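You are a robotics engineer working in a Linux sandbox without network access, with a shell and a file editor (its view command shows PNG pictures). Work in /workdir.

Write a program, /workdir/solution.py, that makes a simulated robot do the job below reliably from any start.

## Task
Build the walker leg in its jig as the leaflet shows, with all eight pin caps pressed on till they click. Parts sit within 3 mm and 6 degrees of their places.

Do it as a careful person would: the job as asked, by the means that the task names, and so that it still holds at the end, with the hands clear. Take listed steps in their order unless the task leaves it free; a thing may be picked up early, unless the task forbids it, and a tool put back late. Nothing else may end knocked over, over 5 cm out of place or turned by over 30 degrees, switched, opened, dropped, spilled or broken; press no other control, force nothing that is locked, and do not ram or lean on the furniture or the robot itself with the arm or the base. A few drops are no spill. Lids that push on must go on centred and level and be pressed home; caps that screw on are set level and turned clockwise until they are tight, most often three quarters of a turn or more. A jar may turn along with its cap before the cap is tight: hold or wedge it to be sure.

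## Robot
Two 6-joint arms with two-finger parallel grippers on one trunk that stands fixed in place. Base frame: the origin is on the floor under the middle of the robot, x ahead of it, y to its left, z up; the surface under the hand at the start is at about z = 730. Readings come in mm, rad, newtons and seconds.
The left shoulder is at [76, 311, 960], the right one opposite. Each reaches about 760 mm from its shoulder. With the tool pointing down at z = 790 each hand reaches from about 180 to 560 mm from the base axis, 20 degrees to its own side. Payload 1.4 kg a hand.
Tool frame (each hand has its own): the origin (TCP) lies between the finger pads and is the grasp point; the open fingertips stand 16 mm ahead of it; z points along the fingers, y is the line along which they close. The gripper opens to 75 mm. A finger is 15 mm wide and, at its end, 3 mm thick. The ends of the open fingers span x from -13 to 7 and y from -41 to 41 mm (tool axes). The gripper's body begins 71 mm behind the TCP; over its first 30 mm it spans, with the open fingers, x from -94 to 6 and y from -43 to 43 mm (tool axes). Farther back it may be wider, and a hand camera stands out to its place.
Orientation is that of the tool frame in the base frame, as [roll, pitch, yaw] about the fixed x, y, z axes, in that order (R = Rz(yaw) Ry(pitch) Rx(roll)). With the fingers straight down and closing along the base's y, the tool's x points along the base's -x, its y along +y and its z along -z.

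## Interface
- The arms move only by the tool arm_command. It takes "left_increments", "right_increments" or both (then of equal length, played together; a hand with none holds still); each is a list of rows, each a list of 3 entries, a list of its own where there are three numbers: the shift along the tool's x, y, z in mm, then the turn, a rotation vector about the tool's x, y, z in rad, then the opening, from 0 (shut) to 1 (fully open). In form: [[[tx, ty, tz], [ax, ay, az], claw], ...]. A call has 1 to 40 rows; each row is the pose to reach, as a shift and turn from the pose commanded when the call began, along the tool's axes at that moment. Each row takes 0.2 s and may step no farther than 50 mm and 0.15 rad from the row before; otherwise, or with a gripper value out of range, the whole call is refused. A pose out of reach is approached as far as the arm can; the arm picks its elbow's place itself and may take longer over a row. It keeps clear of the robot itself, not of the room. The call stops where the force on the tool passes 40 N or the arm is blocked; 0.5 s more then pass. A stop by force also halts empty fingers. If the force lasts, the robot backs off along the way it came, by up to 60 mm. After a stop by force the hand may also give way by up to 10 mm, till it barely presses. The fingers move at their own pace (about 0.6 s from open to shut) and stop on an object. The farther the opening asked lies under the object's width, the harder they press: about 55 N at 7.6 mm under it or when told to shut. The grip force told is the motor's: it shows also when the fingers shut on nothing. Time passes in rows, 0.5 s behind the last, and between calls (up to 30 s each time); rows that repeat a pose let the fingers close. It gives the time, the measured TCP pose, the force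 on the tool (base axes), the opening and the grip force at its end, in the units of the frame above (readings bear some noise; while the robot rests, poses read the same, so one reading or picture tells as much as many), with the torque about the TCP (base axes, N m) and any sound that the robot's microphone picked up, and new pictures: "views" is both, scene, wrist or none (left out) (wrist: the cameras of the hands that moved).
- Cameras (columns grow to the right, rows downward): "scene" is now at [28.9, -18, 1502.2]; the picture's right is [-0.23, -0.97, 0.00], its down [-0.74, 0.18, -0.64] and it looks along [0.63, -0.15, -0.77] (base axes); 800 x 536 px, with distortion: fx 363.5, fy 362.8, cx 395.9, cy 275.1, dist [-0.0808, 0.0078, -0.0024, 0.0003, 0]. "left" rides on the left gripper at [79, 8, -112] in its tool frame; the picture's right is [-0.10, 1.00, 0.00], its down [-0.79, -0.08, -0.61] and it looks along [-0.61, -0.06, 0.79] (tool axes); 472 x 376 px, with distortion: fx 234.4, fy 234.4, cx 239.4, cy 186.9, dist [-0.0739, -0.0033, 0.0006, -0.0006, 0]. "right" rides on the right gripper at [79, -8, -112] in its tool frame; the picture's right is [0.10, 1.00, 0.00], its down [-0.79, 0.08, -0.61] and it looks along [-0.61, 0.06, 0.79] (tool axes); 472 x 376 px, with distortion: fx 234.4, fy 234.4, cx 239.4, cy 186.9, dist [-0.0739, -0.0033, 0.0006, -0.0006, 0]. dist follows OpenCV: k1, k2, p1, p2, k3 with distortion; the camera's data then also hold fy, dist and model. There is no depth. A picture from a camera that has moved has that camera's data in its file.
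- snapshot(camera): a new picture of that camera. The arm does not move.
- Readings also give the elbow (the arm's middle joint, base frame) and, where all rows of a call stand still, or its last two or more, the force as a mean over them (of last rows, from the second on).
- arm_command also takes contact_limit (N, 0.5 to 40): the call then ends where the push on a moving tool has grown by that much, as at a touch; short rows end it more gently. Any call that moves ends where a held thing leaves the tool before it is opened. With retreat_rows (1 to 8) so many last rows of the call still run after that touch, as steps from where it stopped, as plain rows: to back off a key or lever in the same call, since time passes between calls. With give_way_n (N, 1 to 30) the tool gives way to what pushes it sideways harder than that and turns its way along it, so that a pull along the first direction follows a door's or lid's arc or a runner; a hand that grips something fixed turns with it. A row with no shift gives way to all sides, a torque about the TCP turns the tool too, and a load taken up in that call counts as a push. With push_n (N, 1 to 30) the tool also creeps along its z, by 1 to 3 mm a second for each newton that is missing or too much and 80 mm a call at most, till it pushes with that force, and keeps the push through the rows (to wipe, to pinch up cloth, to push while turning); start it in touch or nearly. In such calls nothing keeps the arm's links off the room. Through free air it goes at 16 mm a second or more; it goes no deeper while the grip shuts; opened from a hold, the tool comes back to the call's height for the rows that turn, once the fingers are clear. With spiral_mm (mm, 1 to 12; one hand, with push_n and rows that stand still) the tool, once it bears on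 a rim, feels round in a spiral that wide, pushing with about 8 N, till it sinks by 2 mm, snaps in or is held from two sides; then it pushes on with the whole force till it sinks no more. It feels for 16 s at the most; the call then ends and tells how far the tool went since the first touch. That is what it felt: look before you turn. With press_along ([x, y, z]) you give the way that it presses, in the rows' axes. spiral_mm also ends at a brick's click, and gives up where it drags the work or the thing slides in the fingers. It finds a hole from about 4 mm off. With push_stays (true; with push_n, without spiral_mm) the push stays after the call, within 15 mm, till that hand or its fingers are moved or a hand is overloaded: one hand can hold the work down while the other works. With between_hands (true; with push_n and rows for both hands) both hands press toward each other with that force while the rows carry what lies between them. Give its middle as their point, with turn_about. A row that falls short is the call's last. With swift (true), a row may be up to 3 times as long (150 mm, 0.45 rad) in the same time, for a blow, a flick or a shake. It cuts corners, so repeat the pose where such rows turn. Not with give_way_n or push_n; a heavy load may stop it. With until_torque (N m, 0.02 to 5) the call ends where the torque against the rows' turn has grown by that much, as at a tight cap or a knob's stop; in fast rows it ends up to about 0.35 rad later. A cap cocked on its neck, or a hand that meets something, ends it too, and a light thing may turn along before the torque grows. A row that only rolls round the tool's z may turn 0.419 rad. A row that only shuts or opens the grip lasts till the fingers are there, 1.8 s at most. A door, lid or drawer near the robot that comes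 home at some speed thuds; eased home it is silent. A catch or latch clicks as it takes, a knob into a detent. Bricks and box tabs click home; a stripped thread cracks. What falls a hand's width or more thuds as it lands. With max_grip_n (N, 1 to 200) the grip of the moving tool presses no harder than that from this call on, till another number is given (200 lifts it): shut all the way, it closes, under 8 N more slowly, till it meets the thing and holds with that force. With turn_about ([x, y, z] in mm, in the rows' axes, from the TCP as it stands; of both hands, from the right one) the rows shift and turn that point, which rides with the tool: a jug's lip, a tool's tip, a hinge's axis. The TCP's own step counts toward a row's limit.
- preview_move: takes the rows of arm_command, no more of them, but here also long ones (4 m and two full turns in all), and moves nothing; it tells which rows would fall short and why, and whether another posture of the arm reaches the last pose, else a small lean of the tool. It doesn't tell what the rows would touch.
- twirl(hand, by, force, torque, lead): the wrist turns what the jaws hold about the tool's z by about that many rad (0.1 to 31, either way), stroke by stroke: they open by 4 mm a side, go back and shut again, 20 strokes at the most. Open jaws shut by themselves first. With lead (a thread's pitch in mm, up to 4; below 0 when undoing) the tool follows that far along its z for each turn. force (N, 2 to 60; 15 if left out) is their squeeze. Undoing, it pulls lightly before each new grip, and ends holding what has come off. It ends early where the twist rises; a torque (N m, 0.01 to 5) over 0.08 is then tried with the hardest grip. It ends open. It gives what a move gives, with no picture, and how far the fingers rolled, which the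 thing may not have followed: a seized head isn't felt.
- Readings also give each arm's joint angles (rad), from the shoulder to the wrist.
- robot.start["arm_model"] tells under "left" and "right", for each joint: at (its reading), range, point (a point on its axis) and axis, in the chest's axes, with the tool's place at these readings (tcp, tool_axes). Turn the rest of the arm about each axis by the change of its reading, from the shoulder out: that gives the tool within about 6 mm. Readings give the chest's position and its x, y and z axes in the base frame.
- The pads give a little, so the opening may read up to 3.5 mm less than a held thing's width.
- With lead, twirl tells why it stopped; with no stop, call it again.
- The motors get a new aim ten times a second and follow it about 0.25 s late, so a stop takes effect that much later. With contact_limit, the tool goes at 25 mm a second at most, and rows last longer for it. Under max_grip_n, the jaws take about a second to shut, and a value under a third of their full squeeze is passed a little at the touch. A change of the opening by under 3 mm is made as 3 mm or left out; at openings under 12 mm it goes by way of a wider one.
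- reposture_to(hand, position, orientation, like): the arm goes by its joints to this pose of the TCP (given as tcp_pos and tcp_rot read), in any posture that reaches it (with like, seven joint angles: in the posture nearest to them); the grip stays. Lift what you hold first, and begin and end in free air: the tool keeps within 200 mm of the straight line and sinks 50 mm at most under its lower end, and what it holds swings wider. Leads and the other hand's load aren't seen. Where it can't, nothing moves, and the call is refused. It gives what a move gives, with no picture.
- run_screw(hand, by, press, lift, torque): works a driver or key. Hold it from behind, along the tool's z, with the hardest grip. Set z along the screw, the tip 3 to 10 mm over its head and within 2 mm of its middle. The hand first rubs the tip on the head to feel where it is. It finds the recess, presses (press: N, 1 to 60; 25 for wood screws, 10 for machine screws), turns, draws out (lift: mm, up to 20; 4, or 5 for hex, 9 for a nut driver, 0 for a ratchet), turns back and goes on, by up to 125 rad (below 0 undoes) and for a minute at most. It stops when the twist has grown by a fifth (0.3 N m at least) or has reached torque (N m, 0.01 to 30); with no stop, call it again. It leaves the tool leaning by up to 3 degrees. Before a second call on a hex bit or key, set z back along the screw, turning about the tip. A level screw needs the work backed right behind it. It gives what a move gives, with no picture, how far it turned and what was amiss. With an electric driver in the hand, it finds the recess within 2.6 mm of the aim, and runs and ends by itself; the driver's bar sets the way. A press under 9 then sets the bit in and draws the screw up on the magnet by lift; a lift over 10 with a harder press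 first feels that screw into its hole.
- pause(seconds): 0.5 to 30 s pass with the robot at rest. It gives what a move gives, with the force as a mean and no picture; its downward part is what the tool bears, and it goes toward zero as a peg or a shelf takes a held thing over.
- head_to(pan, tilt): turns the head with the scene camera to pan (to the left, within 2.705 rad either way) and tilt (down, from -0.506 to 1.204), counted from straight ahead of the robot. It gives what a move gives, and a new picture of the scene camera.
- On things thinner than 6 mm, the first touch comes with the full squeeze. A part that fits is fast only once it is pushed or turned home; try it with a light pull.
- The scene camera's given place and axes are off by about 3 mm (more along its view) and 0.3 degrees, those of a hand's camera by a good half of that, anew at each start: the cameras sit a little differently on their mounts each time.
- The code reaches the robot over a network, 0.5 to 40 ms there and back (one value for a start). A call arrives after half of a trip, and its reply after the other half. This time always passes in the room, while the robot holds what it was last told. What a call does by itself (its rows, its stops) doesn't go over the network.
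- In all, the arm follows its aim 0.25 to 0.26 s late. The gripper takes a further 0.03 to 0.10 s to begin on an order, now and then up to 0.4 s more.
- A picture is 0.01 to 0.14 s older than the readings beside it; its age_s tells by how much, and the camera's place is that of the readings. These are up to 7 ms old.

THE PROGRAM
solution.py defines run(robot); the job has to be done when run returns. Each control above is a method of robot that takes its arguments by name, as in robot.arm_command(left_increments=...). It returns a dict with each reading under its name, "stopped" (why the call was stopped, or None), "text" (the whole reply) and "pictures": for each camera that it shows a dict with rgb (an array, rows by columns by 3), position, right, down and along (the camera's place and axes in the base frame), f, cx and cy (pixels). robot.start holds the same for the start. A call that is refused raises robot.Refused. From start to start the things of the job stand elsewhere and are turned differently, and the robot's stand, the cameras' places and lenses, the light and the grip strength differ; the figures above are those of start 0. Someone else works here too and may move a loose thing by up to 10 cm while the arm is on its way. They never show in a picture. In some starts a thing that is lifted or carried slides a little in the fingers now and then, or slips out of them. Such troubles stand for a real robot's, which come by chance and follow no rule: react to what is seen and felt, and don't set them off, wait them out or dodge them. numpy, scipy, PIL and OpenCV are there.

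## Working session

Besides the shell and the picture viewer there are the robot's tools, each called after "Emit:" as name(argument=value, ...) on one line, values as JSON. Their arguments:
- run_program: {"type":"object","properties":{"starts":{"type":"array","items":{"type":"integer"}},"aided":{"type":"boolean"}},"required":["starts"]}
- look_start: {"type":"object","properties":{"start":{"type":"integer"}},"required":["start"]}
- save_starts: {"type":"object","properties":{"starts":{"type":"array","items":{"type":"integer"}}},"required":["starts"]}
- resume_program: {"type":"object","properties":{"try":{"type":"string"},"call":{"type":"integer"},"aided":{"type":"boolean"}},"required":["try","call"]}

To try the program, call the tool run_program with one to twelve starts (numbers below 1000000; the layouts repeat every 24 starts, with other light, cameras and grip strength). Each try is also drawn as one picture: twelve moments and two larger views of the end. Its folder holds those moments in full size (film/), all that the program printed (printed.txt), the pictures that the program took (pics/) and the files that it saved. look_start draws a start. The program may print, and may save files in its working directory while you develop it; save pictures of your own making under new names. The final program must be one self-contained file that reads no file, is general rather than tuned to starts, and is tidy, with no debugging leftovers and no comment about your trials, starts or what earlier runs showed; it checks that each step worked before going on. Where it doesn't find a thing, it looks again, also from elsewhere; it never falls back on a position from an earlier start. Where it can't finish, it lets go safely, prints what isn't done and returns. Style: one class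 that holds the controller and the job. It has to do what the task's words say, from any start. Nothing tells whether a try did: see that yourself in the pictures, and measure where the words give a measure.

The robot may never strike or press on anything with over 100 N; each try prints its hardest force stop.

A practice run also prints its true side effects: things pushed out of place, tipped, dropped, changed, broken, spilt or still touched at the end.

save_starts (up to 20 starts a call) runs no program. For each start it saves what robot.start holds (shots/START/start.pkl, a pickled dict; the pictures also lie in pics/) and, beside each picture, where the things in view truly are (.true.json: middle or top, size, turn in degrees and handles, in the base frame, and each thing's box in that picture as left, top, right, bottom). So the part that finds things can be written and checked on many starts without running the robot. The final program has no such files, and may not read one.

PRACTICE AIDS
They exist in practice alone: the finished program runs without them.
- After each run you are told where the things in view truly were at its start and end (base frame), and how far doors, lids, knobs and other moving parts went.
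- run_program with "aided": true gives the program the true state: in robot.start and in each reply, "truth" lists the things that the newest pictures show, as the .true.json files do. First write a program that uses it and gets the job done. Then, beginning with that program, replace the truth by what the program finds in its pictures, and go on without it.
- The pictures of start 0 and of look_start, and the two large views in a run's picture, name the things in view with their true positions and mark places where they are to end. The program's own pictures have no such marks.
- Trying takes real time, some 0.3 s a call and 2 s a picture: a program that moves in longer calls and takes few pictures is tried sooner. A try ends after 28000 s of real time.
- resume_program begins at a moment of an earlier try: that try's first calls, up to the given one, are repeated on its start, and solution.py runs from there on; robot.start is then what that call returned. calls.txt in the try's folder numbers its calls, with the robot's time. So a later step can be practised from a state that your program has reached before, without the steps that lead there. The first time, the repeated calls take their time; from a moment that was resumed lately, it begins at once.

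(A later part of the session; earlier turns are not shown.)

Emit:
run_program(starts=[0,2,3,6,7,8,9,12,17,20,21,22], aided=true)

```text
start 0: the program ran to its end; ended at 112 s after 69 calls; force stops 0; side effects: none; picture: runs/018_start0/film.png
truly, at the start (base frame, mm): leg jig middle [442.0, -42.0, 751.0], turned -90.0 degrees; hip block middle [335.0, 77.0, 758.0], turned 4.0 degrees; knee block middle [649.0, 297.0, 756.0], turned 85.0 degrees; foot block middle [628.0, 142.0, 758.0], turned 134.0 degrees; foot sole middle [527.0, 194.0, 750.0], turned 15.0 degrees; thigh link middle [377.0, 289.0, 746.0], turned -168.0 degrees; thigh link middle [464.0, 197.0, 746.0], turned -92.0 degrees; shin link middle [380.0, 201.0, 746.0], turned -140.0 degrees; shin link middle [571.0, -203.0, 746.0], turned -116.0 degrees; pin cap middle [525.0, -125.0, 748.0], turned 178.0 degrees; pin cap middle [494.0, -234.0, 748.0], turned -1.0 degrees; pin cap middle [527.0, 84.0, 748.0], turned 103.0 degrees; pin cap middle [580.0, -287.0, 748.0], turned 31.0 degrees; pin cap middle [591.0, -331.0, 748.0], turned 89.0 degrees; pin cap middle [547.0, 2.0, 748.0], turned 53.0 degrees; pin cap middle [504.0, -316.0, 748.0], turned 107.0 degrees
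truly, at the end (base frame, mm): leg jig middle [442.0, -42.0, 751.0], turned -90.0 degrees; hip block middle [335.0, 77.0, 758.0], turned 4.0 degrees; knee block middle [649.0, 297.0, 756.0], turned 85.0 degrees; foot block middle [628.0, 142.0, 758.0], turned 134.0 degrees; foot sole middle [527.0, 194.0, 750.0], turned 15.0 degrees; thigh link middle [377.0, 289.0, 746.0], turned -168.0 degrees; thigh link middle [464.0, 197.0, 746.0], turned -92.0 degrees; shin link middle [380.0, 201.0, 746.0], turned -140.0 degrees; shin link middle [571.0, -203.0, 746.0], turned -116.0 degrees; pin cap middle [634.0, -219.0, 748.0], turned 152.0 degrees; pin cap middle [525.0, -125.0, 748.0], turned 178.0 degrees; pin cap middle [494.0, -234.0, 748.0], turned -1.0 degrees; pin cap middle [527.0, 84.0, 748.0], turned 103.0 degrees; pin cap middle [580.0, -287.0, 748.0], turned 31.0 degrees; pin cap middle [591.0, -331.0, 748.0], turned 89.0 degrees; pin cap middle [547.0, 2.0, 748.0], turned 53.0 degrees
  5 cal left 1 0.57 662 chi 0 
  7 cal left 1 0.67 474 chi 12 
  9 cal left 1 0.57 619 chi 4 
  11 cal left 1 0.66 535 chi 2 
  13 cal left 1 0.72 432 chi 1 
  15 cal left 1 0.46 456 chi 5 
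  17 cal left 1 0.75 523 chi 2 
  19 cal left 1 0.62 446 chi 4 
  21 see [547.   2.] cost 0.4 jig 1 0.52 239 chi 1 [0.4 -0.3 0.1|-0.06 -0.01 0.01]
  23 see [628. 142.] cost 0.3 jig 0 0.78 39 chi -1 [0.0 0.0 0.0|0.00 0.00 0.00]
  25 see [527.  84.] cost 0.2 jig 1 0.50 196 chi 11 [-0.6 -0.9 -0.7|-0.14 0.11 0.03]
  27 see [649. 297.] cost 0.3 jig 0 0.00 0 chi -1 [0.0 0.0 0.0|0.00 0.00 0.00]
  29 see [527. 194.] cost 0.2 jig 0 0.00 0 chi -1 [0.0 0.0 0.0|0.00 0.00 0.00]
  31 see [464. 197.] cost 0.1 jig 0 0.00 0 chi -1 [0.0 0.0 0.0|0.00 0.00 0.00]
  33 see [377. 289.] cost 0.1 jig 0 0.00 0 chi -1 [0.0 0.0 0.0|0.00 0.00 0.00]
  35 see [380. 201.] cost 0.1 jig 0 0.32 39 chi -1 [0.0 0.0 0.0|0.00 0.00 0.00]
  37 see [332.  82.] cost 0.2 jig 1 0.70 264 chi 4 [0.5 -0.4 0.7|-0.08 -0.15 -0.04]
  40 cal right 1 0.49 693 chi 9 
  42 cal right 1 0.61 586 chi 1 
  44 cal right 1 0.59 531 chi 5 
  46 cal right 1 0.59 607 chi 2 
  48 cal right 1 0.50 491 chi 5 
  50 cal right 1 0.46 543 chi 4 
  53 cal right 1 0.56 456 chi 2 
  55 cal right 1 0.46 535 chi 1 
  57 see [ 502. -308.] cost 0.3 jig 0 0.00 0 chi -1 [0.0 0.0 0.0|0.00 0.00 0.00]
  59 see [ 492. -228.] cost 0.1 jig 1 0.41 156 chi 19 [-0.4 2.0 0.1|0.35 0.26 -0.01]
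  61 see [ 591. -331.] cost 0.1 jig 0 0.00 0 chi -1 [0.0 0.0 0.0|0.00 0.00 0.00]
  63 see [ 578. -278.] cost 0.1 jig 1 0.49 51 chi 0 [0.0 0.0 0.1|0.00 -0.00 0.01]
  65 see [ 571. -203.] cost 0.1 jig 1 0.54 140 chi 1 [0.2 -0.1 0.1|-0.03 -0.03 0.00]
  67 see [ 525. -125.] cost 0.1 jig 1 0.51 221 chi 1 [-0.0 -0.2 0.2|-0.05 0.01 -0.00]
  69 see [ 634. -219.] cost 0.3 jig 0 0.58 38 chi -1 [0.0 0.0 0.0|0.00 0.00 0.00]
.
.
.
.
.
.
.
.
.
.
.
.
.
.
.
.
.
.
.
.
.
.
.
.
.
.
.
.
.
.

start 2: the program ran to its end; ended at 121 s after 72 calls; force stops 0; side effects: none; picture: runs/018_start2/film.png
truly, at the start (base frame, mm): leg jig middle [492.0, -42.0, 751.0], turned -90.0 degrees; hip block middle [701.0, 57.0, 755.0], turned 175.0 degrees; knee block middle [668.0, 288.0, 758.0], turned 135.0 degrees; foot block middle [359.0, 55.0, 754.0], turned 180.0 degrees; foot sole middle [633.0, -182.0, 750.0], turned 162.0 degrees; thigh link middle [541.0, 191.0, 746.0], turned 68.0 degrees; thigh link middle [423.0, 304.0, 746.0], turned 177.0 degrees; shin link middle [431.0, 263.0, 746.0], turned 10.0 degrees; shin link middle [693.0, -304.0, 745.0], turned -143.0 degrees; pin cap middle [424.0, -319.0, 748.0], turned -166.0 degrees; pin cap middle [545.0, -299.0, 748.0], turned 69.0 degrees; pin cap middle [376.0, -73.0, 748.0], turned -139.0 degrees; pin cap middle [374.0, -165.0, 748.0], turned 53.0 degrees; pin cap middle [377.0, -408.0, 736.0], turned 112.0 degrees; pin cap middle [575.0, -363.0, 748.0], turned 142.0 degrees; pin cap middle [466.0, -274.0, 748.0], turned 58.0 degrees
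truly, at the end (base frame, mm): leg jig middle [492.0, -42.0, 751.0], turned -90.0 degrees; hip block middle [701.0, 57.0, 755.0], turned 175.0 degrees; knee block middle [668.0, 288.0, 758.0], turned 135.0 degrees; foot block middle [359.0, 55.0, 754.0], turned 180.0 degrees; foot sole middle [633.0, -182.0, 750.0], turned 162.0 degrees; thigh link middle [541.0, 191.0, 746.0], turned 68.0 degrees; thigh link middle [423.0, 304.0, 746.0], turned 177.0 degrees; shin link middle [431.0, 263.0, 746.0], turned 10.0 degrees; shin link middle [693.0, -304.0, 745.0], turned -143.0 degrees; pin cap middle [424.0, -319.0, 748.0], turned -166.0 degrees; pin cap middle [545.0, -299.0, 748.0], turned 69.0 degrees; pin cap middle [376.0, -73.0, 748.0], turned -139.0 degrees; pin cap middle [374.0, -165.0, 748.0], turned 53.0 degrees; pin cap middle [377.0, -408.0, 736.0], turned 112.0 degrees; pin cap middle [466.0, -274.0, 748.0], turned 58.0 degrees; pin cap middle [674.0, -68.0, 748.0], turned -113.0 degrees
  5 cal left 1 0.47 512 chi 2 
  7 cal left 1 0.75 590 chi 2 
  9 cal left 1 0.65 528 chi 2 
  11 cal left 1 0.38 539 chi 1 
  13 cal left 1 0.71 505 chi 1 
  16 cal left 1 0.42 408 chi 1 
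  18 cal left 1 0.69 519 chi 1 
  20 cal left 1 0.59 437 chi 1 
  22 see [701.  57.] cost 1.9 jig 1 0.70 80 chi 1 [0.4 -0.2 0.1|0.05 -0.08 -0.01]
  24 see [668. 288.] cost 0.3 jig 0 0.00 0 chi -1 [0.0 0.0 0.0|0.00 0.00 0.00]
  26 see [541. 191.] cost 0.2 jig 1 0.37 42 chi 2 [0.4 -0.7 0.5|-0.12 0.03 0.02]
  28 see [423. 304.] cost 0.2 jig 0 0.00 0 chi -1 [0.0 0.0 0.0|0.00 0.00 0.00]
  30 see [366. 110.] cost 0.3 jig 1 0.70 231 chi 2 [1.0 -0.2 0.1|-0.09 0.00 0.03]
  32 see [359.  55.] cost 0.1 jig 1 0.73 293 chi 8 [0.2 0.1 0.6|-0.18 -0.20 0.06]
  35 cal right 1 0.42 505 chi 2 
  37 cal right 1 0.55 460 chi 3 
  39 cal right 1 0.42 483 chi 2 
  41 cal right 1 0.45 513 chi 2 
  43 cal right 1 0.53 533 chi 2 
  46 cal right 1 0.56 448 chi 1 
  48 cal right 0 0.49 395 chi 2400 
  50 cal right 0 0.81 515 chi 1268 
  52 see [376. -64.] cost 0.2 jig 1 0.74 434 chi 6 [1.3 0.3 0.3|0.24 -0.04 0.12]
  54 see [ 372. -156.] cost 0.2 jig 1 0.76 205 chi 1 [0.1 -0.0 0.0|-0.04 -0.05 0.05]
  56 see [ 370. -390.] cost 0.3 jig 0 0.00 0 chi -1 [0.0 0.0 0.0|0.00 0.00 0.00]
  58 see [ 422. -308.] cost 0.1 jig 1 0.61 93 chi 0 [0.2 0.1 0.2|0.03 -0.02 -0.02]
  60 see [ 464. -264.] cost 0.1 jig 1 0.66 249 chi 20 [-1.2 1.4 -0.6|-0.09 0.17 0.10]
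  62 see [ 545. -299.] cost 0.2 jig 0 0.00 0 chi -1 [0.0 0.0 0.0|0.00 0.00 0.00]
  64 see [ 575. -363.] cost 0.1 jig 0 0.00 0 chi -1 [0.0 0.0 0.0|0.00 0.00 0.00]
  66 see [ 693. -304.] cost 0.3 jig 0 0.00 0 chi -1 [0.0 0.0 0.0|0.00 0.00 0.00]
  68 see [ 622. -206.] cost 0.3 jig 1 0.37 92 chi 2 [-0.5 -0.1 -0.1|0.00 0.06 -0.02]
  70 see [ 642. -140.] cost 0.2 jig 1 0.42 151 chi 17 [-0.5 1.1 -0.5|0.11 0.08 -0.13]
  72 see [674. -60.] cost 0.5 jig 1 0.64 152 chi 15 [-1.5 -0.3 0.6|0.14 0.17 0.20]
.
.
.
.
.
.
.
.
.
.
.
.
.
.
.
.
.
.
.
.
.
.
.
.
.
.
.
.
.
.

start 3: the program ran to its end; ended at 111 s after 69 calls; force stops 0; side effects: none; picture: runs/018_start3/film.png
truly, at the start (base frame, mm): leg jig middle [342.0, 0.0, 751.0], turned -84.0 degrees; hip block middle [532.0, 105.0, 758.0], turned -58.0 degrees; knee block middle [596.0, 293.0, 757.0], turned -35.0 degrees; foot block middle [266.0, 220.0, 758.0], turned -32.0 degrees; foot sole middle [557.0, -17.0, 750.0], turned -68.0 degrees; thigh link middle [281.0, 320.0, 746.0], turned 13.0 degrees; thigh link middle [473.0, 203.0, 746.0], turned -83.0 degrees; shin link middle [472.0, 335.0, 746.0], turned -178.0 degrees; shin link middle [541.0, -97.0, 746.0], turned 25.0 degrees; pin cap middle [262.0, -309.0, 736.0], turned -1.0 degrees; pin cap middle [455.0, -40.0, 748.0], turned 51.0 degrees; pin cap middle [322.0, -339.0, 748.0], turned -117.0 degrees; pin cap middle [362.0, -308.0, 748.0], turned 146.0 degrees; pin cap middle [533.0, -222.0, 748.0], turned -32.0 degrees; pin cap middle [293.0, -191.0, 748.0], turned 73.0 degrees; pin cap middle [516.0, -282.0, 748.0], turned 40.0 degrees
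truly, at the end (base frame, mm): leg jig middle [342.0, 0.0, 751.0], turned -84.0 degrees; hip block middle [532.0, 105.0, 758.0], turned -58.0 degrees; knee block middle [596.0, 293.0, 757.0], turned -35.0 degrees; foot block middle [266.0, 220.0, 758.0], turned -32.0 degrees; foot sole middle [557.0, -17.0, 750.0], turned -68.0 degrees; thigh link middle [281.0, 320.0, 746.0], turned 13.0 degrees; thigh link middle [473.0, 203.0, 746.0], turned -83.0 degrees; shin link middle [472.0, 335.0, 746.0], turned -178.0 degrees; shin link middle [541.0, -97.0, 746.0], turned 25.0 degrees; pin cap middle [262.0, -309.0, 736.0], turned -1.0 degrees; pin cap middle [455.0, -40.0, 748.0], turned 51.0 degrees; pin cap middle [322.0, -339.0, 748.0], turned -117.0 degrees; pin cap middle [362.0, -308.0, 748.0], turned 146.0 degrees; pin cap middle [533.0, -222.0, 748.0], turned -32.0 degrees; pin cap middle [293.0, -191.0, 748.0], turned 73.0 degrees; pin cap middle [455.0, -193.0, 748.0], turned -139.0 degrees
  5 cal left 1 0.58 677 chi 2 
  7 cal left 1 0.58 508 chi 2 
  9 cal left 1 0.80 632 chi 4 
  11 cal left 1 0.72 642 chi 4 
  13 cal left 1 0.70 531 chi 4 
  15 cal left 1 0.54 461 chi 4 
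  17 cal left 1 0.55 374 chi 1 
  19 cal left 1 0.59 415 chi 3 
  21 see [532. 105.] cost 0.4 jig 1 0.71 98 chi 0 [0.1 -0.0 -0.0|0.03 -0.02 0.02]
  23 see [596. 293.] cost 0.3 jig 0 0.00 0 chi -1 [0.0 0.0 0.0|0.00 0.00 0.00]
  25 see [473. 203.] cost 0.1 jig 1 0.59 41 chi 4 [-0.3 -0.2 0.4|-0.11 0.11 0.01]
  27 see [472. 335.] cost 0.2 jig 0 0.00 0 chi -1 [0.0 0.0 0.0|0.00 0.00 0.00]
  29 see [281. 320.] cost 0.2 jig 0 0.00 0 chi -1 [0.0 0.0 0.0|0.00 0.00 0.00]
  31 see [266. 220.] cost 0.2 jig 1 0.74 50 chi 2 [0.3 -0.5 0.2|-0.09 -0.05 -0.01]
  34 cal right 1 0.57 690 chi 3 
  36 cal right 1 0.60 550 chi 1 
  38 cal right 1 0.51 590 chi 3 
  40 cal right 1 0.67 571 chi 11 
  43 cal right 1 0.47 459 chi 7 
  45 cal right 1 0.73 558 chi 6 
  47 cal right 1 0.60 443 chi 3 
  49 cal right 1 0.74 440 chi 1 
  51 see [ 254. -296.] cost 0.4 jig 0 0.66 24 chi -1 [0.0 0.0 0.0|0.00 0.00 0.00]
  53 see [ 288. -184.] cost 0.2 jig 1 0.73 431 chi 3 [-1.0 0.2 -0.2|0.20 0.09 -0.06]
  55 see [ 318. -332.] cost 0.2 jig 0 0.00 0 chi -1 [0.0 0.0 0.0|0.00 0.00 0.00]
  57 see [ 362. -308.] cost 0.1 jig 1 0.52 95 chi 2 [0.5 0.4 0.2|0.10 -0.07 -0.02]
  59 see [ 448. -186.] cost 0.2 jig 1 0.56 75 chi 4 [-0.8 -0.5 -0.3|-0.03 0.05 0.05]
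  61 see [ 508. -276.] cost 0.2 jig 0 0.00 0 chi -1 [0.0 0.0 0.0|0.00 0.00 0.00]
  63 see [ 526. -216.] cost 0.1 jig 0 0.00 0 chi -1 [0.0 0.0 0.0|0.00 0.00 0.00]
  65 see [541. -97.] cost 0.2 jig 0 0.63 26 chi -1 [0.0 0.0 0.0|0.00 0.00 0.00]
  67 see [455. -40.] cost 0.1 jig 1 0.55 300 chi 6 [-0.3 0.5 0.1|0.03 0.13 0.05]
  69 see [528. -22.] cost 0.1 jig 1 0.67 124 chi 8 [0.5 -0.6 0.5|-0.08 -0.04 0.10]
.
.
.
.
.
.
.
.
.
.
.
.
.
.
.
.
.
.
.
.
.
.
.
.
.
.
.
.
.
.

start 6: the program ran to its end; ended at 132 s after 79 calls; force stops 0; side effects: none; picture: runs/018_start6/film.png
truly, at the start (base frame, mm): leg jig middle [442.0, -42.0, 751.0], turned -90.0 degrees; hip block middle [515.0, 326.0, 754.0], turned 179.0 degrees; knee block middle [549.0, 219.0, 758.0], turned -7.0 degrees; foot block middle [652.0, 0.0, 754.0], turned -7.0 degrees; foot sole middle [634.0, 108.0, 750.0], turned 6.0 degrees; thigh link middle [291.0, 252.0, 734.0], turned 87.0 degrees; thigh link middle [530.0, 147.0, 746.0], turned 23.0 degrees; shin link middle [333.0, 110.0, 746.0], turned -75.0 degrees; shin link middle [503.0, -325.0, 746.0], turned 163.0 degrees; pin cap middle [553.0, -151.0, 748.0], turned -146.0 degrees; pin cap middle [343.0, -118.0, 748.0], turned -98.0 degrees; pin cap middle [617.0, -332.0, 748.0], turned 136.0 degrees; pin cap middle [616.0, -148.0, 748.0], turned -143.0 degrees; pin cap middle [524.0, -375.0, 748.0], turned -97.0 degrees; pin cap middle [352.0, -188.0, 748.0], turned 64.0 degrees; pin cap middle [549.0, -92.0, 748.0], turned -143.0 degrees
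truly, at the end (base frame, mm): leg jig middle [442.0, -42.0, 751.0], turned -90.0 degrees; hip block middle [515.0, 326.0, 754.0], turned 179.0 degrees; knee block middle [549.0, 219.0, 758.0], turned -7.0 degrees; foot block middle [652.0, 0.0, 754.0], turned -7.0 degrees; foot sole middle [634.0, 108.0, 750.0], turned 6.0 degrees; thigh link middle [291.0, 252.0, 734.0], turned 87.0 degrees; thigh link middle [530.0, 147.0, 746.0], turned 23.0 degrees; shin link middle [333.0, 110.0, 746.0], turned -75.0 degrees; shin link middle [503.0, -325.0, 746.0], turned 163.0 degrees; pin cap middle [553.0, -151.0, 748.0], turned -146.0 degrees; pin cap middle [343.0, -118.0, 748.0], turned -98.0 degrees; pin cap middle [617.0, -332.0, 748.0], turned 136.0 degrees; pin cap middle [616.0, -148.0, 748.0], turned -143.0 degrees; pin cap middle [524.0, -375.0, 748.0], turned -97.0 degrees; pin cap middle [352.0, -188.0, 748.0], turned 64.0 degrees; pin cap middle [549.0, -92.0, 748.0], turned -143.0 degrees
  5 cal left 1 0.61 682 chi 4 
  7 cal left 1 0.72 476 chi 3 
  9 cal left 1 0.64 607 chi 7 
  11 cal left 1 0.75 528 chi 4 
  14 cal left 1 0.75 498 chi 2 
  16 cal left 1 0.71 398 chi 8 
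  18 cal left 1 0.83 509 chi 2 
  20 cal left 1 0.65 436 chi 1 
  22 see [644.  90.] cost 0.6 jig 1 0.65 48 chi 1 [0.4 -0.5 0.0|-0.03 0.01 0.03]
  24 see [634. 152.] cost 0.2 jig 0 0.65 14 chi -1 [0.0 0.0 0.0|0.00 0.00 0.00]
  26 see [530. 147.] cost 0.1 jig 0 0.39 36 chi -1 [0.0 0.0 0.0|0.00 0.00 0.00]
  28 see [549. 219.] cost 0.1 jig 0 0.00 0 chi -1 [0.0 0.0 0.0|0.00 0.00 0.00]
  30 see [530. 338.] cost 0.1 jig 0 0.00 0 chi -1 [0.0 0.0 0.0|0.00 0.00 0.00]
  32 see [480. 322.] cost 0.1 jig 0 0.00 0 chi -1 [0.0 0.0 0.0|0.00 0.00 0.00]
  34 see [382.  96.] cost 0.3 jig 1 0.83 496 chi 2 [0.2 -0.3 0.4|-0.11 0.02 0.00]
  36 see [291. 252.] cost 0.1 jig 1 0.86 88 chi 11 [1.1 -0.6 0.7|-0.18 -0.17 -0.01]
  38 see [333. 110.] cost 0.1 jig 1 0.83 540 chi 4 [-0.1 0.3 -0.1|0.08 -0.02 0.11]
  40 see [344.  12.] cost 0.2 jig 1 0.86 490 chi 4 [-0.2 0.0 0.3|0.05 -0.08 -0.14]
  43 cal right 1 0.57 691 chi 1 
  45 cal right 1 0.70 585 chi 9 
  47 cal right 1 0.72 525 chi 4 
  49 cal right 1 0.61 569 chi 7 
  51 cal right 1 0.56 483 chi 3 
  53 cal right 1 0.59 545 chi 2 
  56 cal right 1 0.65 573 chi 11 
  58 cal right 1 0.67 437 chi 1 
  60 see [ 340. -110.] cost 0.2 jig 1 0.81 437 chi 1 [0.4 -0.4 0.2|0.02 0.03 -0.03]
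  62 see [ 264. -242.] cost 0.2 jig 1 0.74 171 chi 2 [0.2 0.3 0.3|0.09 -0.06 0.01]
  64 see [ 350. -180.] cost 0.1 jig 1 0.77 339 chi 5 [-0.4 -0.5 -0.2|-0.03 0.05 -0.04]
  66 see [ 503. -325.] cost 0.2 jig 0 0.00 0 chi -1 [0.0 0.0 0.0|0.00 0.00 0.00]
  68 see [ 524. -375.] cost 0.1 jig 0 0.00 0 chi -1 [0.0 0.0 0.0|0.00 0.00 0.00]
  70 see [ 617. -332.] cost 0.3 jig 0 0.00 0 chi -1 [0.0 0.0 0.0|0.00 0.00 0.00]
  72 see [ 553. -151.] cost 0.2 jig 1 0.72 198 chi 0 [-0.1 -0.1 0.1|0.00 0.03 -0.01]
  74 see [ 616. -148.] cost 0.3 jig 1 0.57 101 chi 2 [0.4 0.1 -0.1|-0.01 -0.05 -0.01]
  76 see [549. -92.] cost 0.1 jig 1 0.65 234 chi 9 [-0.5 0.8 0.0|0.08 0.06 -0.02]
  79 see [652.   0.] cost 1.5 jig 1 0.57 41 chi 1 [0.3 -0.1 -0.3|0.03 -0.07 0.04]
.
.
.
.
.
.
.
.
.
.
.
.
.
.
.
.
.
.
.
.
.
.
.
.
.
.
.
.
.
.

start 7: the program ran to its end; ended at 116 s after 68 calls; force stops 0; side effects: none; picture: runs/018_start7/film.png
truly, at the start (base frame, mm): leg jig middle [392.0, -42.0, 751.0], turned -90.0 degrees; hip block middle [564.0, 325.0, 755.0], turned 31.0 degrees; knee block middle [424.0, 320.0, 756.0], turned 41.0 degrees; foot block middle [545.0, 52.0, 758.0], turned -56.0 degrees; foot sole middle [255.0, -67.0, 738.0], turned 87.0 degrees; thigh link middle [361.0, 193.0, 746.0], turned -172.0 degrees; thigh link middle [273.0, 55.0, 746.0], turned -144.0 degrees; shin link middle [256.0, 258.0, 740.0], turned -102.0 degrees; shin link middle [517.0, -309.0, 746.0], turned -80.0 degrees; pin cap middle [532.0, -115.0, 748.0], turned -48.0 degrees; pin cap middle [403.0, -380.0, 748.0], turned 34.0 degrees; pin cap middle [548.0, -187.0, 748.0], turned -117.0 degrees; pin cap middle [281.0, -312.0, 748.0], turned 87.0 degrees; pin cap middle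 [454.0, -281.0, 748.0], turned 77.0 degrees; pin cap middle [342.0, -354.0, 748.0], turned 17.0 degrees; pin cap middle [601.0, -131.0, 736.0], turned -11.0 degrees
truly, at the end (base frame, mm): leg jig middle [392.0, -42.0, 751.0], turned -90.0 degrees; hip block middle [564.0, 325.0, 755.0], turned 31.0 degrees; knee block middle [424.0, 320.0, 756.0], turned 41.0 degrees; foot block middle [545.0, 52.0, 758.0], turned -56.0 degrees; foot sole middle [255.0, -67.0, 738.0], turned 87.0 degrees; thigh link middle [361.0, 193.0, 746.0], turned -172.0 degrees; thigh link middle [273.0, 55.0, 746.0], turned -144.0 degrees; shin link middle [256.0, 258.0, 740.0], turned -102.0 degrees; shin link middle [517.0, -309.0, 746.0], turned -80.0 degrees; pin cap middle [532.0, -115.0, 748.0], turned -48.0 degrees; pin cap middle [403.0, -380.0, 748.0], turned 34.0 degrees; pin cap middle [548.0, -187.0, 748.0], turned -117.0 degrees; pin cap middle [281.0, -312.0, 748.0], turned 87.0 degrees; pin cap middle [454.0, -281.0, 748.0], turned 77.0 degrees; pin cap middle [342.0, -354.0, 748.0], turned 17.0 degrees; pin cap middle [601.0, -131.0, 736.0], turned -11.0 degrees
  5 cal left 1 0.56 674 chi 2 
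  7 cal left 1 0.61 535 chi 4 
  9 cal left 1 0.57 617 chi 11 
  11 cal left 1 0.55 566 chi 2 
  14 cal left 1 0.76 699 chi 2 
  16 cal left 1 0.60 463 chi 1 
  18 cal left 1 0.45 459 chi 1 
  20 cal left 1 0.75 523 chi 4 
  22 see [545.  52.] cost 0.3 jig 1 0.53 136 chi 10 [0.7 0.6 0.0|0.20 -0.26 -0.00]
  24 see [564. 325.] cost 0.2 jig 0 0.00 0 chi -1 [0.0 0.0 0.0|0.00 0.00 0.00]
  26 see [424. 320.] cost 0.2 jig 0 0.00 0 chi -1 [0.0 0.0 0.0|0.00 0.00 0.00]
  28 see [361. 193.] cost 0.2 jig 1 0.39 76 chi 7 [0.4 -1.0 0.3|-0.24 0.07 -0.02]
  30 see [256. 258.] cost 0.2 jig 0 0.00 0 chi -1 [0.0 0.0 0.0|0.00 0.00 0.00]
  32 see [273.  55.] cost 0.3 jig 1 0.80 574 chi 2 [0.3 0.4 0.2|0.06 0.07 0.04]
  35 cal right 1 0.60 692 chi 3 
  37 cal right 1 0.65 548 chi 3 
  39 cal right 1 0.61 566 chi 7 
  41 cal right 1 0.74 518 chi 4 
  43 cal right 1 0.62 425 chi 6 
  46 cal right 1 0.58 472 chi 3 
  48 cal right 1 0.82 495 chi 3 
  50 cal right 1 0.65 445 chi 2 
  52 see [255. -67.] cost 0.2 jig 1 0.83 562 chi 1 [0.6 -0.3 0.1|0.03 0.08 -0.02]
  54 see [ 278. -306.] cost 0.3 jig 1 0.75 157 chi 4 [1.2 0.2 0.4|0.19 -0.06 -0.08]
  56 see [ 338. -348.] cost 0.2 jig 1 0.69 76 chi 2 [0.0 -0.2 -0.2|-0.11 0.04 -0.03]
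  58 see [ 400. -374.] cost 0.1 jig 0 0.00 0 chi -1 [0.0 0.0 0.0|0.00 0.00 0.00]
  60 see [ 450. -274.] cost 0.2 jig 1 0.63 46 chi 4 [-0.2 0.8 0.0|0.06 0.06 0.02]
  62 see [ 517. -309.] cost 0.2 jig 0 0.00 0 chi -1 [0.0 0.0 0.0|0.00 0.00 0.00]
  64 see [ 548. -187.] cost 0.1 jig 0 0.62 38 chi -1 [0.0 0.0 0.0|0.00 0.00 0.00]
  66 see [ 532. -115.] cost 0.1 jig 1 0.54 140 chi 2 [0.0 -0.5 0.4|-0.05 0.01 0.09]
  68 see [ 601. -131.] cost 0.3 jig 1 0.82 130 chi 0 [-0.0 -0.2 0.1|-0.02 0.01 0.02]
.
.
.
.
.
.
.
.
.
.
.
.
.
.
.
.
.
.
.
.
.
.
.
.
.
.
.
.
.
.

start 8: the program ran to its end; ended at 119 s after 74 calls; force stops 0; side effects: none; picture: runs/018_start8/film.png
truly, at the start (base frame, mm): leg jig middle [342.0, 58.0, 751.0], turned -90.0 degrees; hip block middle [517.0, 187.0, 758.0], turned -154.0 degrees; knee block middle [473.0, 429.0, 754.0], turned -156.0 degrees; foot block middle [333.0, 401.0, 758.0], turned -83.0 degrees; foot sole middle [228.0, 92.0, 750.0], turned 77.0 degrees; thigh link middle [416.0, 320.0, 746.0], turned 84.0 degrees; thigh link middle [538.0, 72.0, 746.0], turned -85.0 degrees; shin link middle [285.0, 271.0, 746.0], turned -150.0 degrees; shin link middle [561.0, -136.0, 734.0], turned -89.0 degrees; pin cap middle [248.0, 162.0, 748.0], turned 171.0 degrees; pin cap middle [422.0, -286.0, 748.0], turned 99.0 degrees; pin cap middle [502.0, -71.0, 748.0], turned -76.0 degrees; pin cap middle [259.0, -284.0, 748.0], turned 157.0 degrees; pin cap middle [230.0, -143.0, 748.0], turned 36.0 degrees; pin cap middle [224.0, -88.0, 748.0], turned 167.0 degrees; pin cap middle [248.0, 43.0, 748.0], turned -12.0 degrees
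truly, at the end (base frame, mm): leg jig middle [342.0, 58.0, 751.0], turned -90.0 degrees; hip block middle [517.0, 187.0, 758.0], turned -154.0 degrees; knee block middle [473.0, 429.0, 754.0], turned -156.0 degrees; foot block middle [333.0, 401.0, 758.0], turned -83.0 degrees; foot sole middle [228.0, 92.0, 750.0], turned 77.0 degrees; thigh link middle [416.0, 320.0, 746.0], turned 84.0 degrees; thigh link middle [538.0, 72.0, 746.0], turned -85.0 degrees; shin link middle [285.0, 271.0, 746.0], turned -150.0 degrees; shin link middle [561.0, -136.0, 734.0], turned -89.0 degrees; pin cap middle [248.0, 162.0, 748.0], turned 171.0 degrees; pin cap middle [422.0, -286.0, 748.0], turned 99.0 degrees; pin cap middle [502.0, -71.0, 748.0], turned -76.0 degrees; pin cap middle [259.0, -284.0, 748.0], turned 157.0 degrees; pin cap middle [230.0, -143.0, 748.0], turned 36.0 degrees; pin cap middle [224.0, -88.0, 748.0], turned 167.0 degrees; pin cap middle [248.0, 43.0, 748.0], turned -12.0 degrees
  5 cal left 1 0.56 669 chi 1 
  7 cal left 1 0.58 623 chi 1 
  9 cal left 1 0.55 636 chi 7 
  11 cal left 1 0.56 525 chi 6 
  13 cal left 1 0.59 536 chi 3 
  15 cal left 1 0.64 697 chi 3 
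  17 cal left 1 0.56 424 chi 2 
  19 cal left 1 0.67 505 chi 5 
  21 see [248.  43.] cost 0.2 jig 1 0.64 532 chi 4 [0.8 0.1 0.1|-0.10 -0.09 0.10]
  23 see [538.  72.] cost 0.4 jig 0 0.63 26 chi -1 [0.0 0.0 0.0|0.00 0.00 0.00]
  25 see [517. 187.] cost 0.1 jig 1 0.51 57 chi 0 [-0.2 0.3 0.1|0.05 -0.02 -0.01]
  27 see [473. 429.] cost 0.2 jig 0 0.00 0 chi -1 [0.0 0.0 0.0|0.00 0.00 0.00]
  29 see [416. 320.] cost 0.1 jig 0 0.25 11 chi -1 [0.0 0.0 0.0|0.00 0.00 0.00]
  31 see [422. 416.] cost 0.1 jig 0 0.00 0 chi -1 [0.0 0.0 0.0|0.00 0.00 0.00]
  33 see [333. 401.] cost 0.1 jig 0 0.00 0 chi -1 [0.0 0.0 0.0|0.00 0.00 0.00]
  35 see [294. 296.] cost 0.2 jig 0 0.00 0 chi -1 [0.0 0.0 0.0|0.00 0.00 0.00]
  37 see [206. 388.] cost 0.5 jig 0 0.00 0 chi -1 [0.0 0.0 0.0|0.00 0.00 0.00]
  39 see [248. 162.] cost 0.4 jig 1 0.73 634 chi 1 [0.1 0.1 -0.1|0.11 0.08 -0.05]
  41 see [208. 118.] cost 0.4 jig 1 0.56 257 chi 0 [-0.2 0.1 0.1|-0.03 -0.04 0.04]
  44 cal right 1 0.58 687 chi 1 
  46 cal right 1 0.59 551 chi 5 
  48 cal right 1 0.54 590 chi 4 
  50 cal right 1 0.67 624 chi 4 
  52 cal right 1 0.65 391 chi 4 
  54 cal right 1 0.58 412 chi 5 
  56 cal right 1 0.63 453 chi 1 
  58 cal right 1 0.72 458 chi 3 
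  60 see [214. -82.] cost 0.4 jig 1 0.56 186 chi 1 [0.0 0.0 -0.2|0.03 0.08 -0.04]
  62 see [ 222. -136.] cost 0.2 jig 1 0.60 263 chi 1 [0.1 -0.0 0.1|0.03 0.02 -0.07]
  64 see [ 210. -262.] cost 0.3 jig 0 0.00 0 chi -1 [0.0 0.0 0.0|0.00 0.00 0.00]
  66 see [ 259. -284.] cost 0.1 jig 0 0.00 0 chi -1 [0.0 0.0 0.0|0.00 0.00 0.00]
  68 see [ 350. -120.] cost 0.2 jig 1 0.66 339 chi 2 [-0.4 0.1 0.1|0.10 0.06 -0.03]
  70 see [ 416. -278.] cost 0.2 jig 0 0.00 0 chi -1 [0.0 0.0 0.0|0.00 0.00 0.00]
  72 see [ 536. -158.] cost 0.4 jig 0 0.00 0 chi -1 [0.0 0.0 0.0|0.00 0.00 0.00]
  74 see [492. -64.] cost 0.2 jig 1 0.66 105 chi 4 [-0.5 0.5 -0.1|0.06 0.10 -0.03]
.
.
.
.
.
.
.
.
.
.
.
.
.
.
.
.
.
.
.
.
.
.
.
.
.
.
.
.
.
.

start 9: the program ran to its end; ended at 114 s after 67 calls; force stops 0; side effects: none; picture: runs/018_start9/film.png
truly, at the start (base frame, mm): leg jig middle [392.0, -92.0, 751.0], turned -90.0 degrees; hip block middle [584.0, -136.0, 758.0], turned 137.0 degrees; knee block middle [602.0, 204.0, 755.0], turned -124.0 degrees; foot block middle [534.0, 19.0, 758.0], turned -86.0 degrees; foot sole middle [604.0, -230.0, 739.0], turned 4.0 degrees; thigh link middle [334.0, 200.0, 746.0], turned 172.0 degrees; thigh link middle [453.0, 145.0, 746.0], turned 112.0 degrees; shin link middle [283.0, 9.0, 746.0], turned 83.0 degrees; shin link middle [530.0, -46.0, 746.0], turned 23.0 degrees; pin cap middle [275.0, -277.0, 748.0], turned 43.0 degrees; pin cap middle [351.0, -436.0, 748.0], turned -141.0 degrees; pin cap middle [358.0, -360.0, 748.0], turned 86.0 degrees; pin cap middle [527.0, -374.0, 748.0], turned 142.0 degrees; pin cap middle [398.0, -373.0, 748.0], turned -15.0 degrees; pin cap middle [452.0, -362.0, 748.0], turned 94.0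 degrees; pin cap middle [496.0, -112.0, 748.0], turned -64.0 degrees
truly, at the end (base frame, mm): leg jig middle [392.0, -92.0, 751.0], turned -90.0 degrees; hip block middle [584.0, -136.0, 758.0], turned 137.0 degrees; knee block middle [602.0, 204.0, 755.0], turned -124.0 degrees; foot block middle [534.0, 19.0, 758.0], turned -86.0 degrees; foot sole middle [604.0, -230.0, 739.0], turned 4.0 degrees; thigh link middle [334.0, 200.0, 746.0], turned 172.0 degrees; thigh link middle [453.0, 145.0, 746.0], turned 112.0 degrees; shin link middle [283.0, 9.0, 746.0], turned 83.0 degrees; shin link middle [530.0, -46.0, 746.0], turned 23.0 degrees; pin cap middle [275.0, -277.0, 748.0], turned 43.0 degrees; pin cap middle [351.0, -436.0, 748.0], turned -141.0 degrees; pin cap middle [358.0, -360.0, 748.0], turned 86.0 degrees; pin cap middle [527.0, -374.0, 748.0], turned 142.0 degrees; pin cap middle [398.0, -373.0, 748.0], turned -15.0 degrees; pin cap middle [452.0, -362.0, 748.0], turned 94.0 degrees; pin cap middle [496.0, -112.0, 748.0], turned -64.0 degrees
  5 cal left 1 0.53 689 chi 1 
  7 cal left 1 0.58 615 chi 9 
  9 cal left 1 0.46 601 chi 2 
  11 cal left 1 0.54 616 chi 5 
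  13 cal left 1 0.68 578 chi 2 
  16 cal left 1 0.76 654 chi 0 
  18 cal left 1 0.80 557 chi 0 
  20 cal left 1 0.54 455 chi 4 
  22 see [534.  19.] cost 0.3 jig 0 0.28 131 chi -1 [0.0 0.0 0.0|0.00 0.00 0.00]
  24 see [602. 204.] cost 0.3 jig 0 0.00 0 chi -1 [0.0 0.0 0.0|0.00 0.00 0.00]
  26 see [453. 145.] cost 0.2 jig 0 0.00 0 chi -1 [0.0 0.0 0.0|0.00 0.00 0.00]
  28 see [334. 200.] cost 0.3 jig 0 0.84 34 chi -1 [0.0 0.0 0.0|0.00 0.00 0.00]
  30 see [283.   9.] cost 0.2 jig 1 0.78 608 chi 3 [0.1 0.5 -0.3|-0.03 0.00 0.10]
  33 cal right 1 0.53 694 chi 1 
  35 cal right 1 0.65 583 chi 3 
  37 cal right 1 0.55 556 chi 3 
  39 cal right 1 0.51 496 chi 2 
  41 cal right 1 0.52 401 chi 3 
  43 cal right 1 0.79 678 chi 7 
  45 cal right 1 0.52 510 chi 3 
  47 cal right 1 0.55 498 chi 1 
  49 see [ 272. -106.] cost 0.2 jig 1 0.78 596 chi 2 [0.5 -0.4 0.2|-0.10 0.13 -0.04]
  51 see [ 268. -272.] cost 0.2 jig 1 0.70 303 chi 1 [0.1 0.4 0.1|0.12 -0.01 -0.02]
  53 see [ 352. -354.] cost 0.2 jig 1 0.72 121 chi 4 [-0.7 0.1 -0.5|-0.08 0.10 0.04]
  55 see [ 344. -432.] cost 0.1 jig 0 0.00 0 chi -1 [0.0 0.0 0.0|0.00 0.00 0.00]
  57 see [ 446. -356.] cost 0.1 jig 0 0.00 0 chi -1 [0.0 0.0 0.0|0.00 0.00 0.00]
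  59 see [ 520. -368.] cost 0.2 jig 0 0.00 0 chi -1 [0.0 0.0 0.0|0.00 0.00 0.00]
  61 see [ 588. -240.] cost 0.3 jig 0 0.65 37 chi -1 [0.0 0.0 0.0|0.00 0.00 0.00]
  63 see [ 584. -136.] cost 0.2 jig 1 0.75 122 chi 2 [-0.4 0.2 -0.1|0.11 0.06 0.05]
  65 see [ 496. -112.] cost 0.1 jig 1 0.59 280 chi 1 [0.0 -0.0 0.4|-0.03 0.05 -0.03]
  67 see [530. -46.] cost 0.2 jig 1 0.66 329 chi 1 [0.1 0.0 0.2|-0.03 0.04 0.03]
.
.
.
.
.
.
.
.
.
.
.
.
.
.
.
.
.
.
.
.
.
.
.
.
.
.
.
.
.
.

start 12: the program ran to its end; ended at 116 s after 66 calls; force stops 0; side effects: none; picture: runs/018_start12/film.png
truly, at the start (base frame, mm): leg jig middle [442.0, 8.0, 751.0], turned -90.0 degrees; hip block middle [452.0, 240.0, 758.0], turned 140.0 degrees; knee block middle [615.0, 300.0, 758.0], turned 23.0 degrees; foot block middle [619.0, 112.0, 758.0], turned -70.0 degrees; foot sole middle [578.0, -51.0, 750.0], turned 97.0 degrees; thigh link middle [387.0, 338.0, 746.0], turned 131.0 degrees; thigh link middle [336.0, 76.0, 746.0], turned 128.0 degrees; shin link middle [303.0, 319.0, 737.0], turned -86.0 degrees; shin link middle [538.0, -327.0, 746.0], turned 79.0 degrees; pin cap middle [537.0, -139.0, 748.0], turned 26.0 degrees; pin cap middle [488.0, -287.0, 748.0], turned -74.0 degrees; pin cap middle [472.0, -348.0, 736.0], turned -80.0 degrees; pin cap middle [324.0, -43.0, 748.0], turned 178.0 degrees; pin cap middle [344.0, -335.0, 748.0], turned -111.0 degrees; pin cap middle [585.0, -308.0, 748.0], turned -128.0 degrees; pin cap middle [472.0, -251.0, 748.0], turned 53.0 degrees
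truly, at the end (base frame, mm): leg jig middle [442.0, 8.0, 751.0], turned -90.0 degrees; hip block middle [452.0, 240.0, 758.0], turned 140.0 degrees; knee block middle [615.0, 300.0, 758.0], turned 23.0 degrees; foot block middle [619.0, 112.0, 758.0], turned -70.0 degrees; foot sole middle [578.0, -51.0, 750.0], turned 97.0 degrees; thigh link middle [387.0, 338.0, 746.0], turned 131.0 degrees; thigh link middle [336.0, 76.0, 746.0], turned 128.0 degrees; shin link middle [303.0, 319.0, 737.0], turned -86.0 degrees; shin link middle [538.0, -327.0, 746.0], turned 79.0 degrees; pin cap middle [537.0, -139.0, 748.0], turned 26.0 degrees; pin cap middle [488.0, -287.0, 748.0], turned -74.0 degrees; pin cap middle [472.0, -348.0, 736.0], turned -80.0 degrees; pin cap middle [324.0, -43.0, 748.0], turned 178.0 degrees; pin cap middle [344.0, -335.0, 748.0], turned -111.0 degrees; pin cap middle [585.0, -308.0, 748.0], turned -128.0 degrees; pin cap middle [472.0, -251.0, 748.0], turned 53.0 degrees
  5 cal left 1 0.71 680 chi 8 
  7 cal left 1 0.72 576 chi 4 
  9 cal left 1 0.59 611 chi 6 
  11 cal left 1 0.80 531 chi 4 
  13 cal left 0 0.74 627 chi 82 
  16 cal left 1 0.79 512 chi 8 
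  18 cal left 1 0.70 431 chi 3 
  20 cal left 1 0.53 420 chi 5 
  22 see [619. 112.] cost 0.4 jig 1 0.61 74 chi 1 [0.3 -0.5 -0.1|-0.07 0.08 0.02]
  24 see [615. 300.] cost 0.2 jig 0 0.00 0 chi -1 [0.0 0.0 0.0|0.00 0.00 0.00]
  26 see [462. 238.] cost 0.2 jig 1 0.50 46 chi 1 [0.7 -0.1 -0.1|0.02 -0.04 0.03]
  28 see [387. 338.] cost 0.2 jig 0 0.00 0 chi -1 [0.0 0.0 0.0|0.00 0.00 0.00]
  30 see [328. 360.] cost 0.2 jig 0 0.00 0 chi -1 [0.0 0.0 0.0|0.00 0.00 0.00]
  32 see [336.  76.] cost 0.4 jig 1 0.82 537 chi 1 [0.3 0.2 0.3|-0.01 -0.00 -0.03]
  35 cal right 1 0.55 632 chi 2 
  37 cal right 1 0.61 586 chi 5 
  39 cal right 1 0.58 620 chi 5 
  41 cal right 1 0.72 531 chi 7 
  43 cal right 1 0.56 491 chi 6 
  46 cal right 1 0.83 493 chi 4 
  48 cal right 1 0.70 470 chi 1 
  50 cal right 1 0.52 432 chi 6 
  52 see [318. -42.] cost 0.3 jig 1 0.83 387 chi 2 [-0.1 -0.3 -0.2|0.16 -0.04 0.01]
  54 see [ 344. -330.] cost 0.3 jig 0 0.00 0 chi -1 [0.0 0.0 0.0|0.00 0.00 0.00]
  56 see [ 464. -342.] cost 0.2 jig 0 0.00 0 chi -1 [0.0 0.0 0.0|0.00 0.00 0.00]
  58 see [ 470. -246.] cost 0.1 jig 1 0.62 90 chi 4 [-0.1 1.0 0.2|0.25 0.07 0.00]
  60 see [ 538. -327.] cost 0.2 jig 0 0.00 0 chi -1 [0.0 0.0 0.0|0.00 0.00 0.00]
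  62 see [ 582. -302.] cost 0.2 jig 0 0.00 0 chi -1 [0.0 0.0 0.0|0.00 0.00 0.00]
  64 see [ 532. -134.] cost 0.2 jig 1 0.47 127 chi 2 [-0.4 0.1 -0.2|0.02 0.05 -0.02]
  66 see [538. -46.] cost 0.2 jig 1 0.61 269 chi 5 [-0.4 0.3 0.5|-0.04 0.13 0.02]
.
.
.
.
.
.
.
.
.
.
.
.
.
.
.
.
.
.
.
.
.
.
.
.
.
.
.
.
.
.

start 17: the program ran to its end; ended at 119 s after 72 calls; force stops 0; side effects: none; picture: runs/018_start17/film.png
truly, at the start (base frame, mm): leg jig middle [442.0, 58.0, 751.0], turned -90.0 degrees; hip block middle [619.0, 428.0, 753.0], turned 87.0 degrees; knee block middle [479.0, 327.0, 758.0], turned -100.0 degrees; foot block middle [584.0, 169.0, 758.0], turned -86.0 degrees; foot sole middle [624.0, 91.0, 750.0], turned -18.0 degrees; thigh link middle [314.0, 42.0, 744.0], turned -55.0 degrees; thigh link middle [358.0, 398.0, 746.0], turned 62.0 degrees; shin link middle [391.0, 244.0, 746.0], turned -17.0 degrees; shin link middle [616.0, -166.0, 746.0], turned -115.0 degrees; pin cap middle [586.0, -268.0, 748.0], turned 151.0 degrees; pin cap middle [655.0, -46.0, 736.0], turned -111.0 degrees; pin cap middle [533.0, -93.0, 748.0], turned -143.0 degrees; pin cap middle [479.0, -133.0, 748.0], turned -66.0 degrees; pin cap middle [555.0, -23.0, 748.0], turned 153.0 degrees; pin cap middle [549.0, 36.0, 748.0], turned -178.0 degrees; pin cap middle [311.0, -205.0, 736.0], turned 52.0 degrees
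truly, at the end (base frame, mm): leg jig middle [442.0, 58.0, 751.0], turned -90.0 degrees; hip block middle [619.0, 428.0, 753.0], turned 87.0 degrees; knee block middle [479.0, 327.0, 758.0], turned -100.0 degrees; foot block middle [584.0, 169.0, 758.0], turned -86.0 degrees; foot sole middle [624.0, 91.0, 750.0], turned -18.0 degrees; thigh link middle [314.0, 42.0, 744.0], turned -55.0 degrees; thigh link middle [358.0, 398.0, 746.0], turned 62.0 degrees; shin link middle [391.0, 244.0, 746.0], turned -17.0 degrees; shin link middle [616.0, -166.0, 746.0], turned -115.0 degrees; pin cap middle [586.0, -268.0, 748.0], turned 151.0 degrees; pin cap middle [655.0, -46.0, 736.0], turned -111.0 degrees; pin cap middle [533.0, -93.0, 748.0], turned -143.0 degrees; pin cap middle [479.0, -133.0, 748.0], turned -66.0 degrees; pin cap middle [555.0, -23.0, 748.0], turned 153.0 degrees; pin cap middle [549.0, 36.0, 748.0], turned -178.0 degrees; pin cap middle [311.0, -205.0, 736.0], turned 52.0 degrees
  5 cal left 1 0.46 681 chi 2 
  7 cal left 1 0.56 546 chi 1 
  9 cal left 1 0.52 521 chi 2 
  11 cal left 1 0.56 584 chi 8 
  13 cal left 1 0.57 507 chi 4 
  15 cal left 1 0.43 545 chi 5 
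  18 cal left 1 0.47 612 chi 4 
  20 cal left 1 0.48 433 chi 4 
  22 see [314.  42.] cost 0.2 jig 1 0.68 444 chi 5 [0.2 0.6 -0.2|0.20 0.02 0.11]
  24 see [549.  36.] cost 0.4 jig 1 0.40 194 chi 5 [0.7 0.6 0.1|0.03 -0.11 0.00]
  26 see [622.  62.] cost 0.3 jig 1 0.32 149 chi 1 [0.0 -0.3 -0.0|-0.00 0.01 0.06]
  28 see [640. 118.] cost 0.2 jig 1 0.46 99 chi 1 [0.1 -0.1 -0.1|0.04 -0.01 0.04]
  30 see [584. 169.] cost 0.1 jig 1 0.32 141 chi 4 [-0.5 -0.4 -0.3|-0.07 0.04 0.04]
  32 see [630. 420.] cost 0.2 jig 0 0.00 0 chi -1 [0.0 0.0 0.0|0.00 0.00 0.00]
  34 see [479. 327.] cost 0.2 jig 0 0.00 0 chi -1 [0.0 0.0 0.0|0.00 0.00 0.00]
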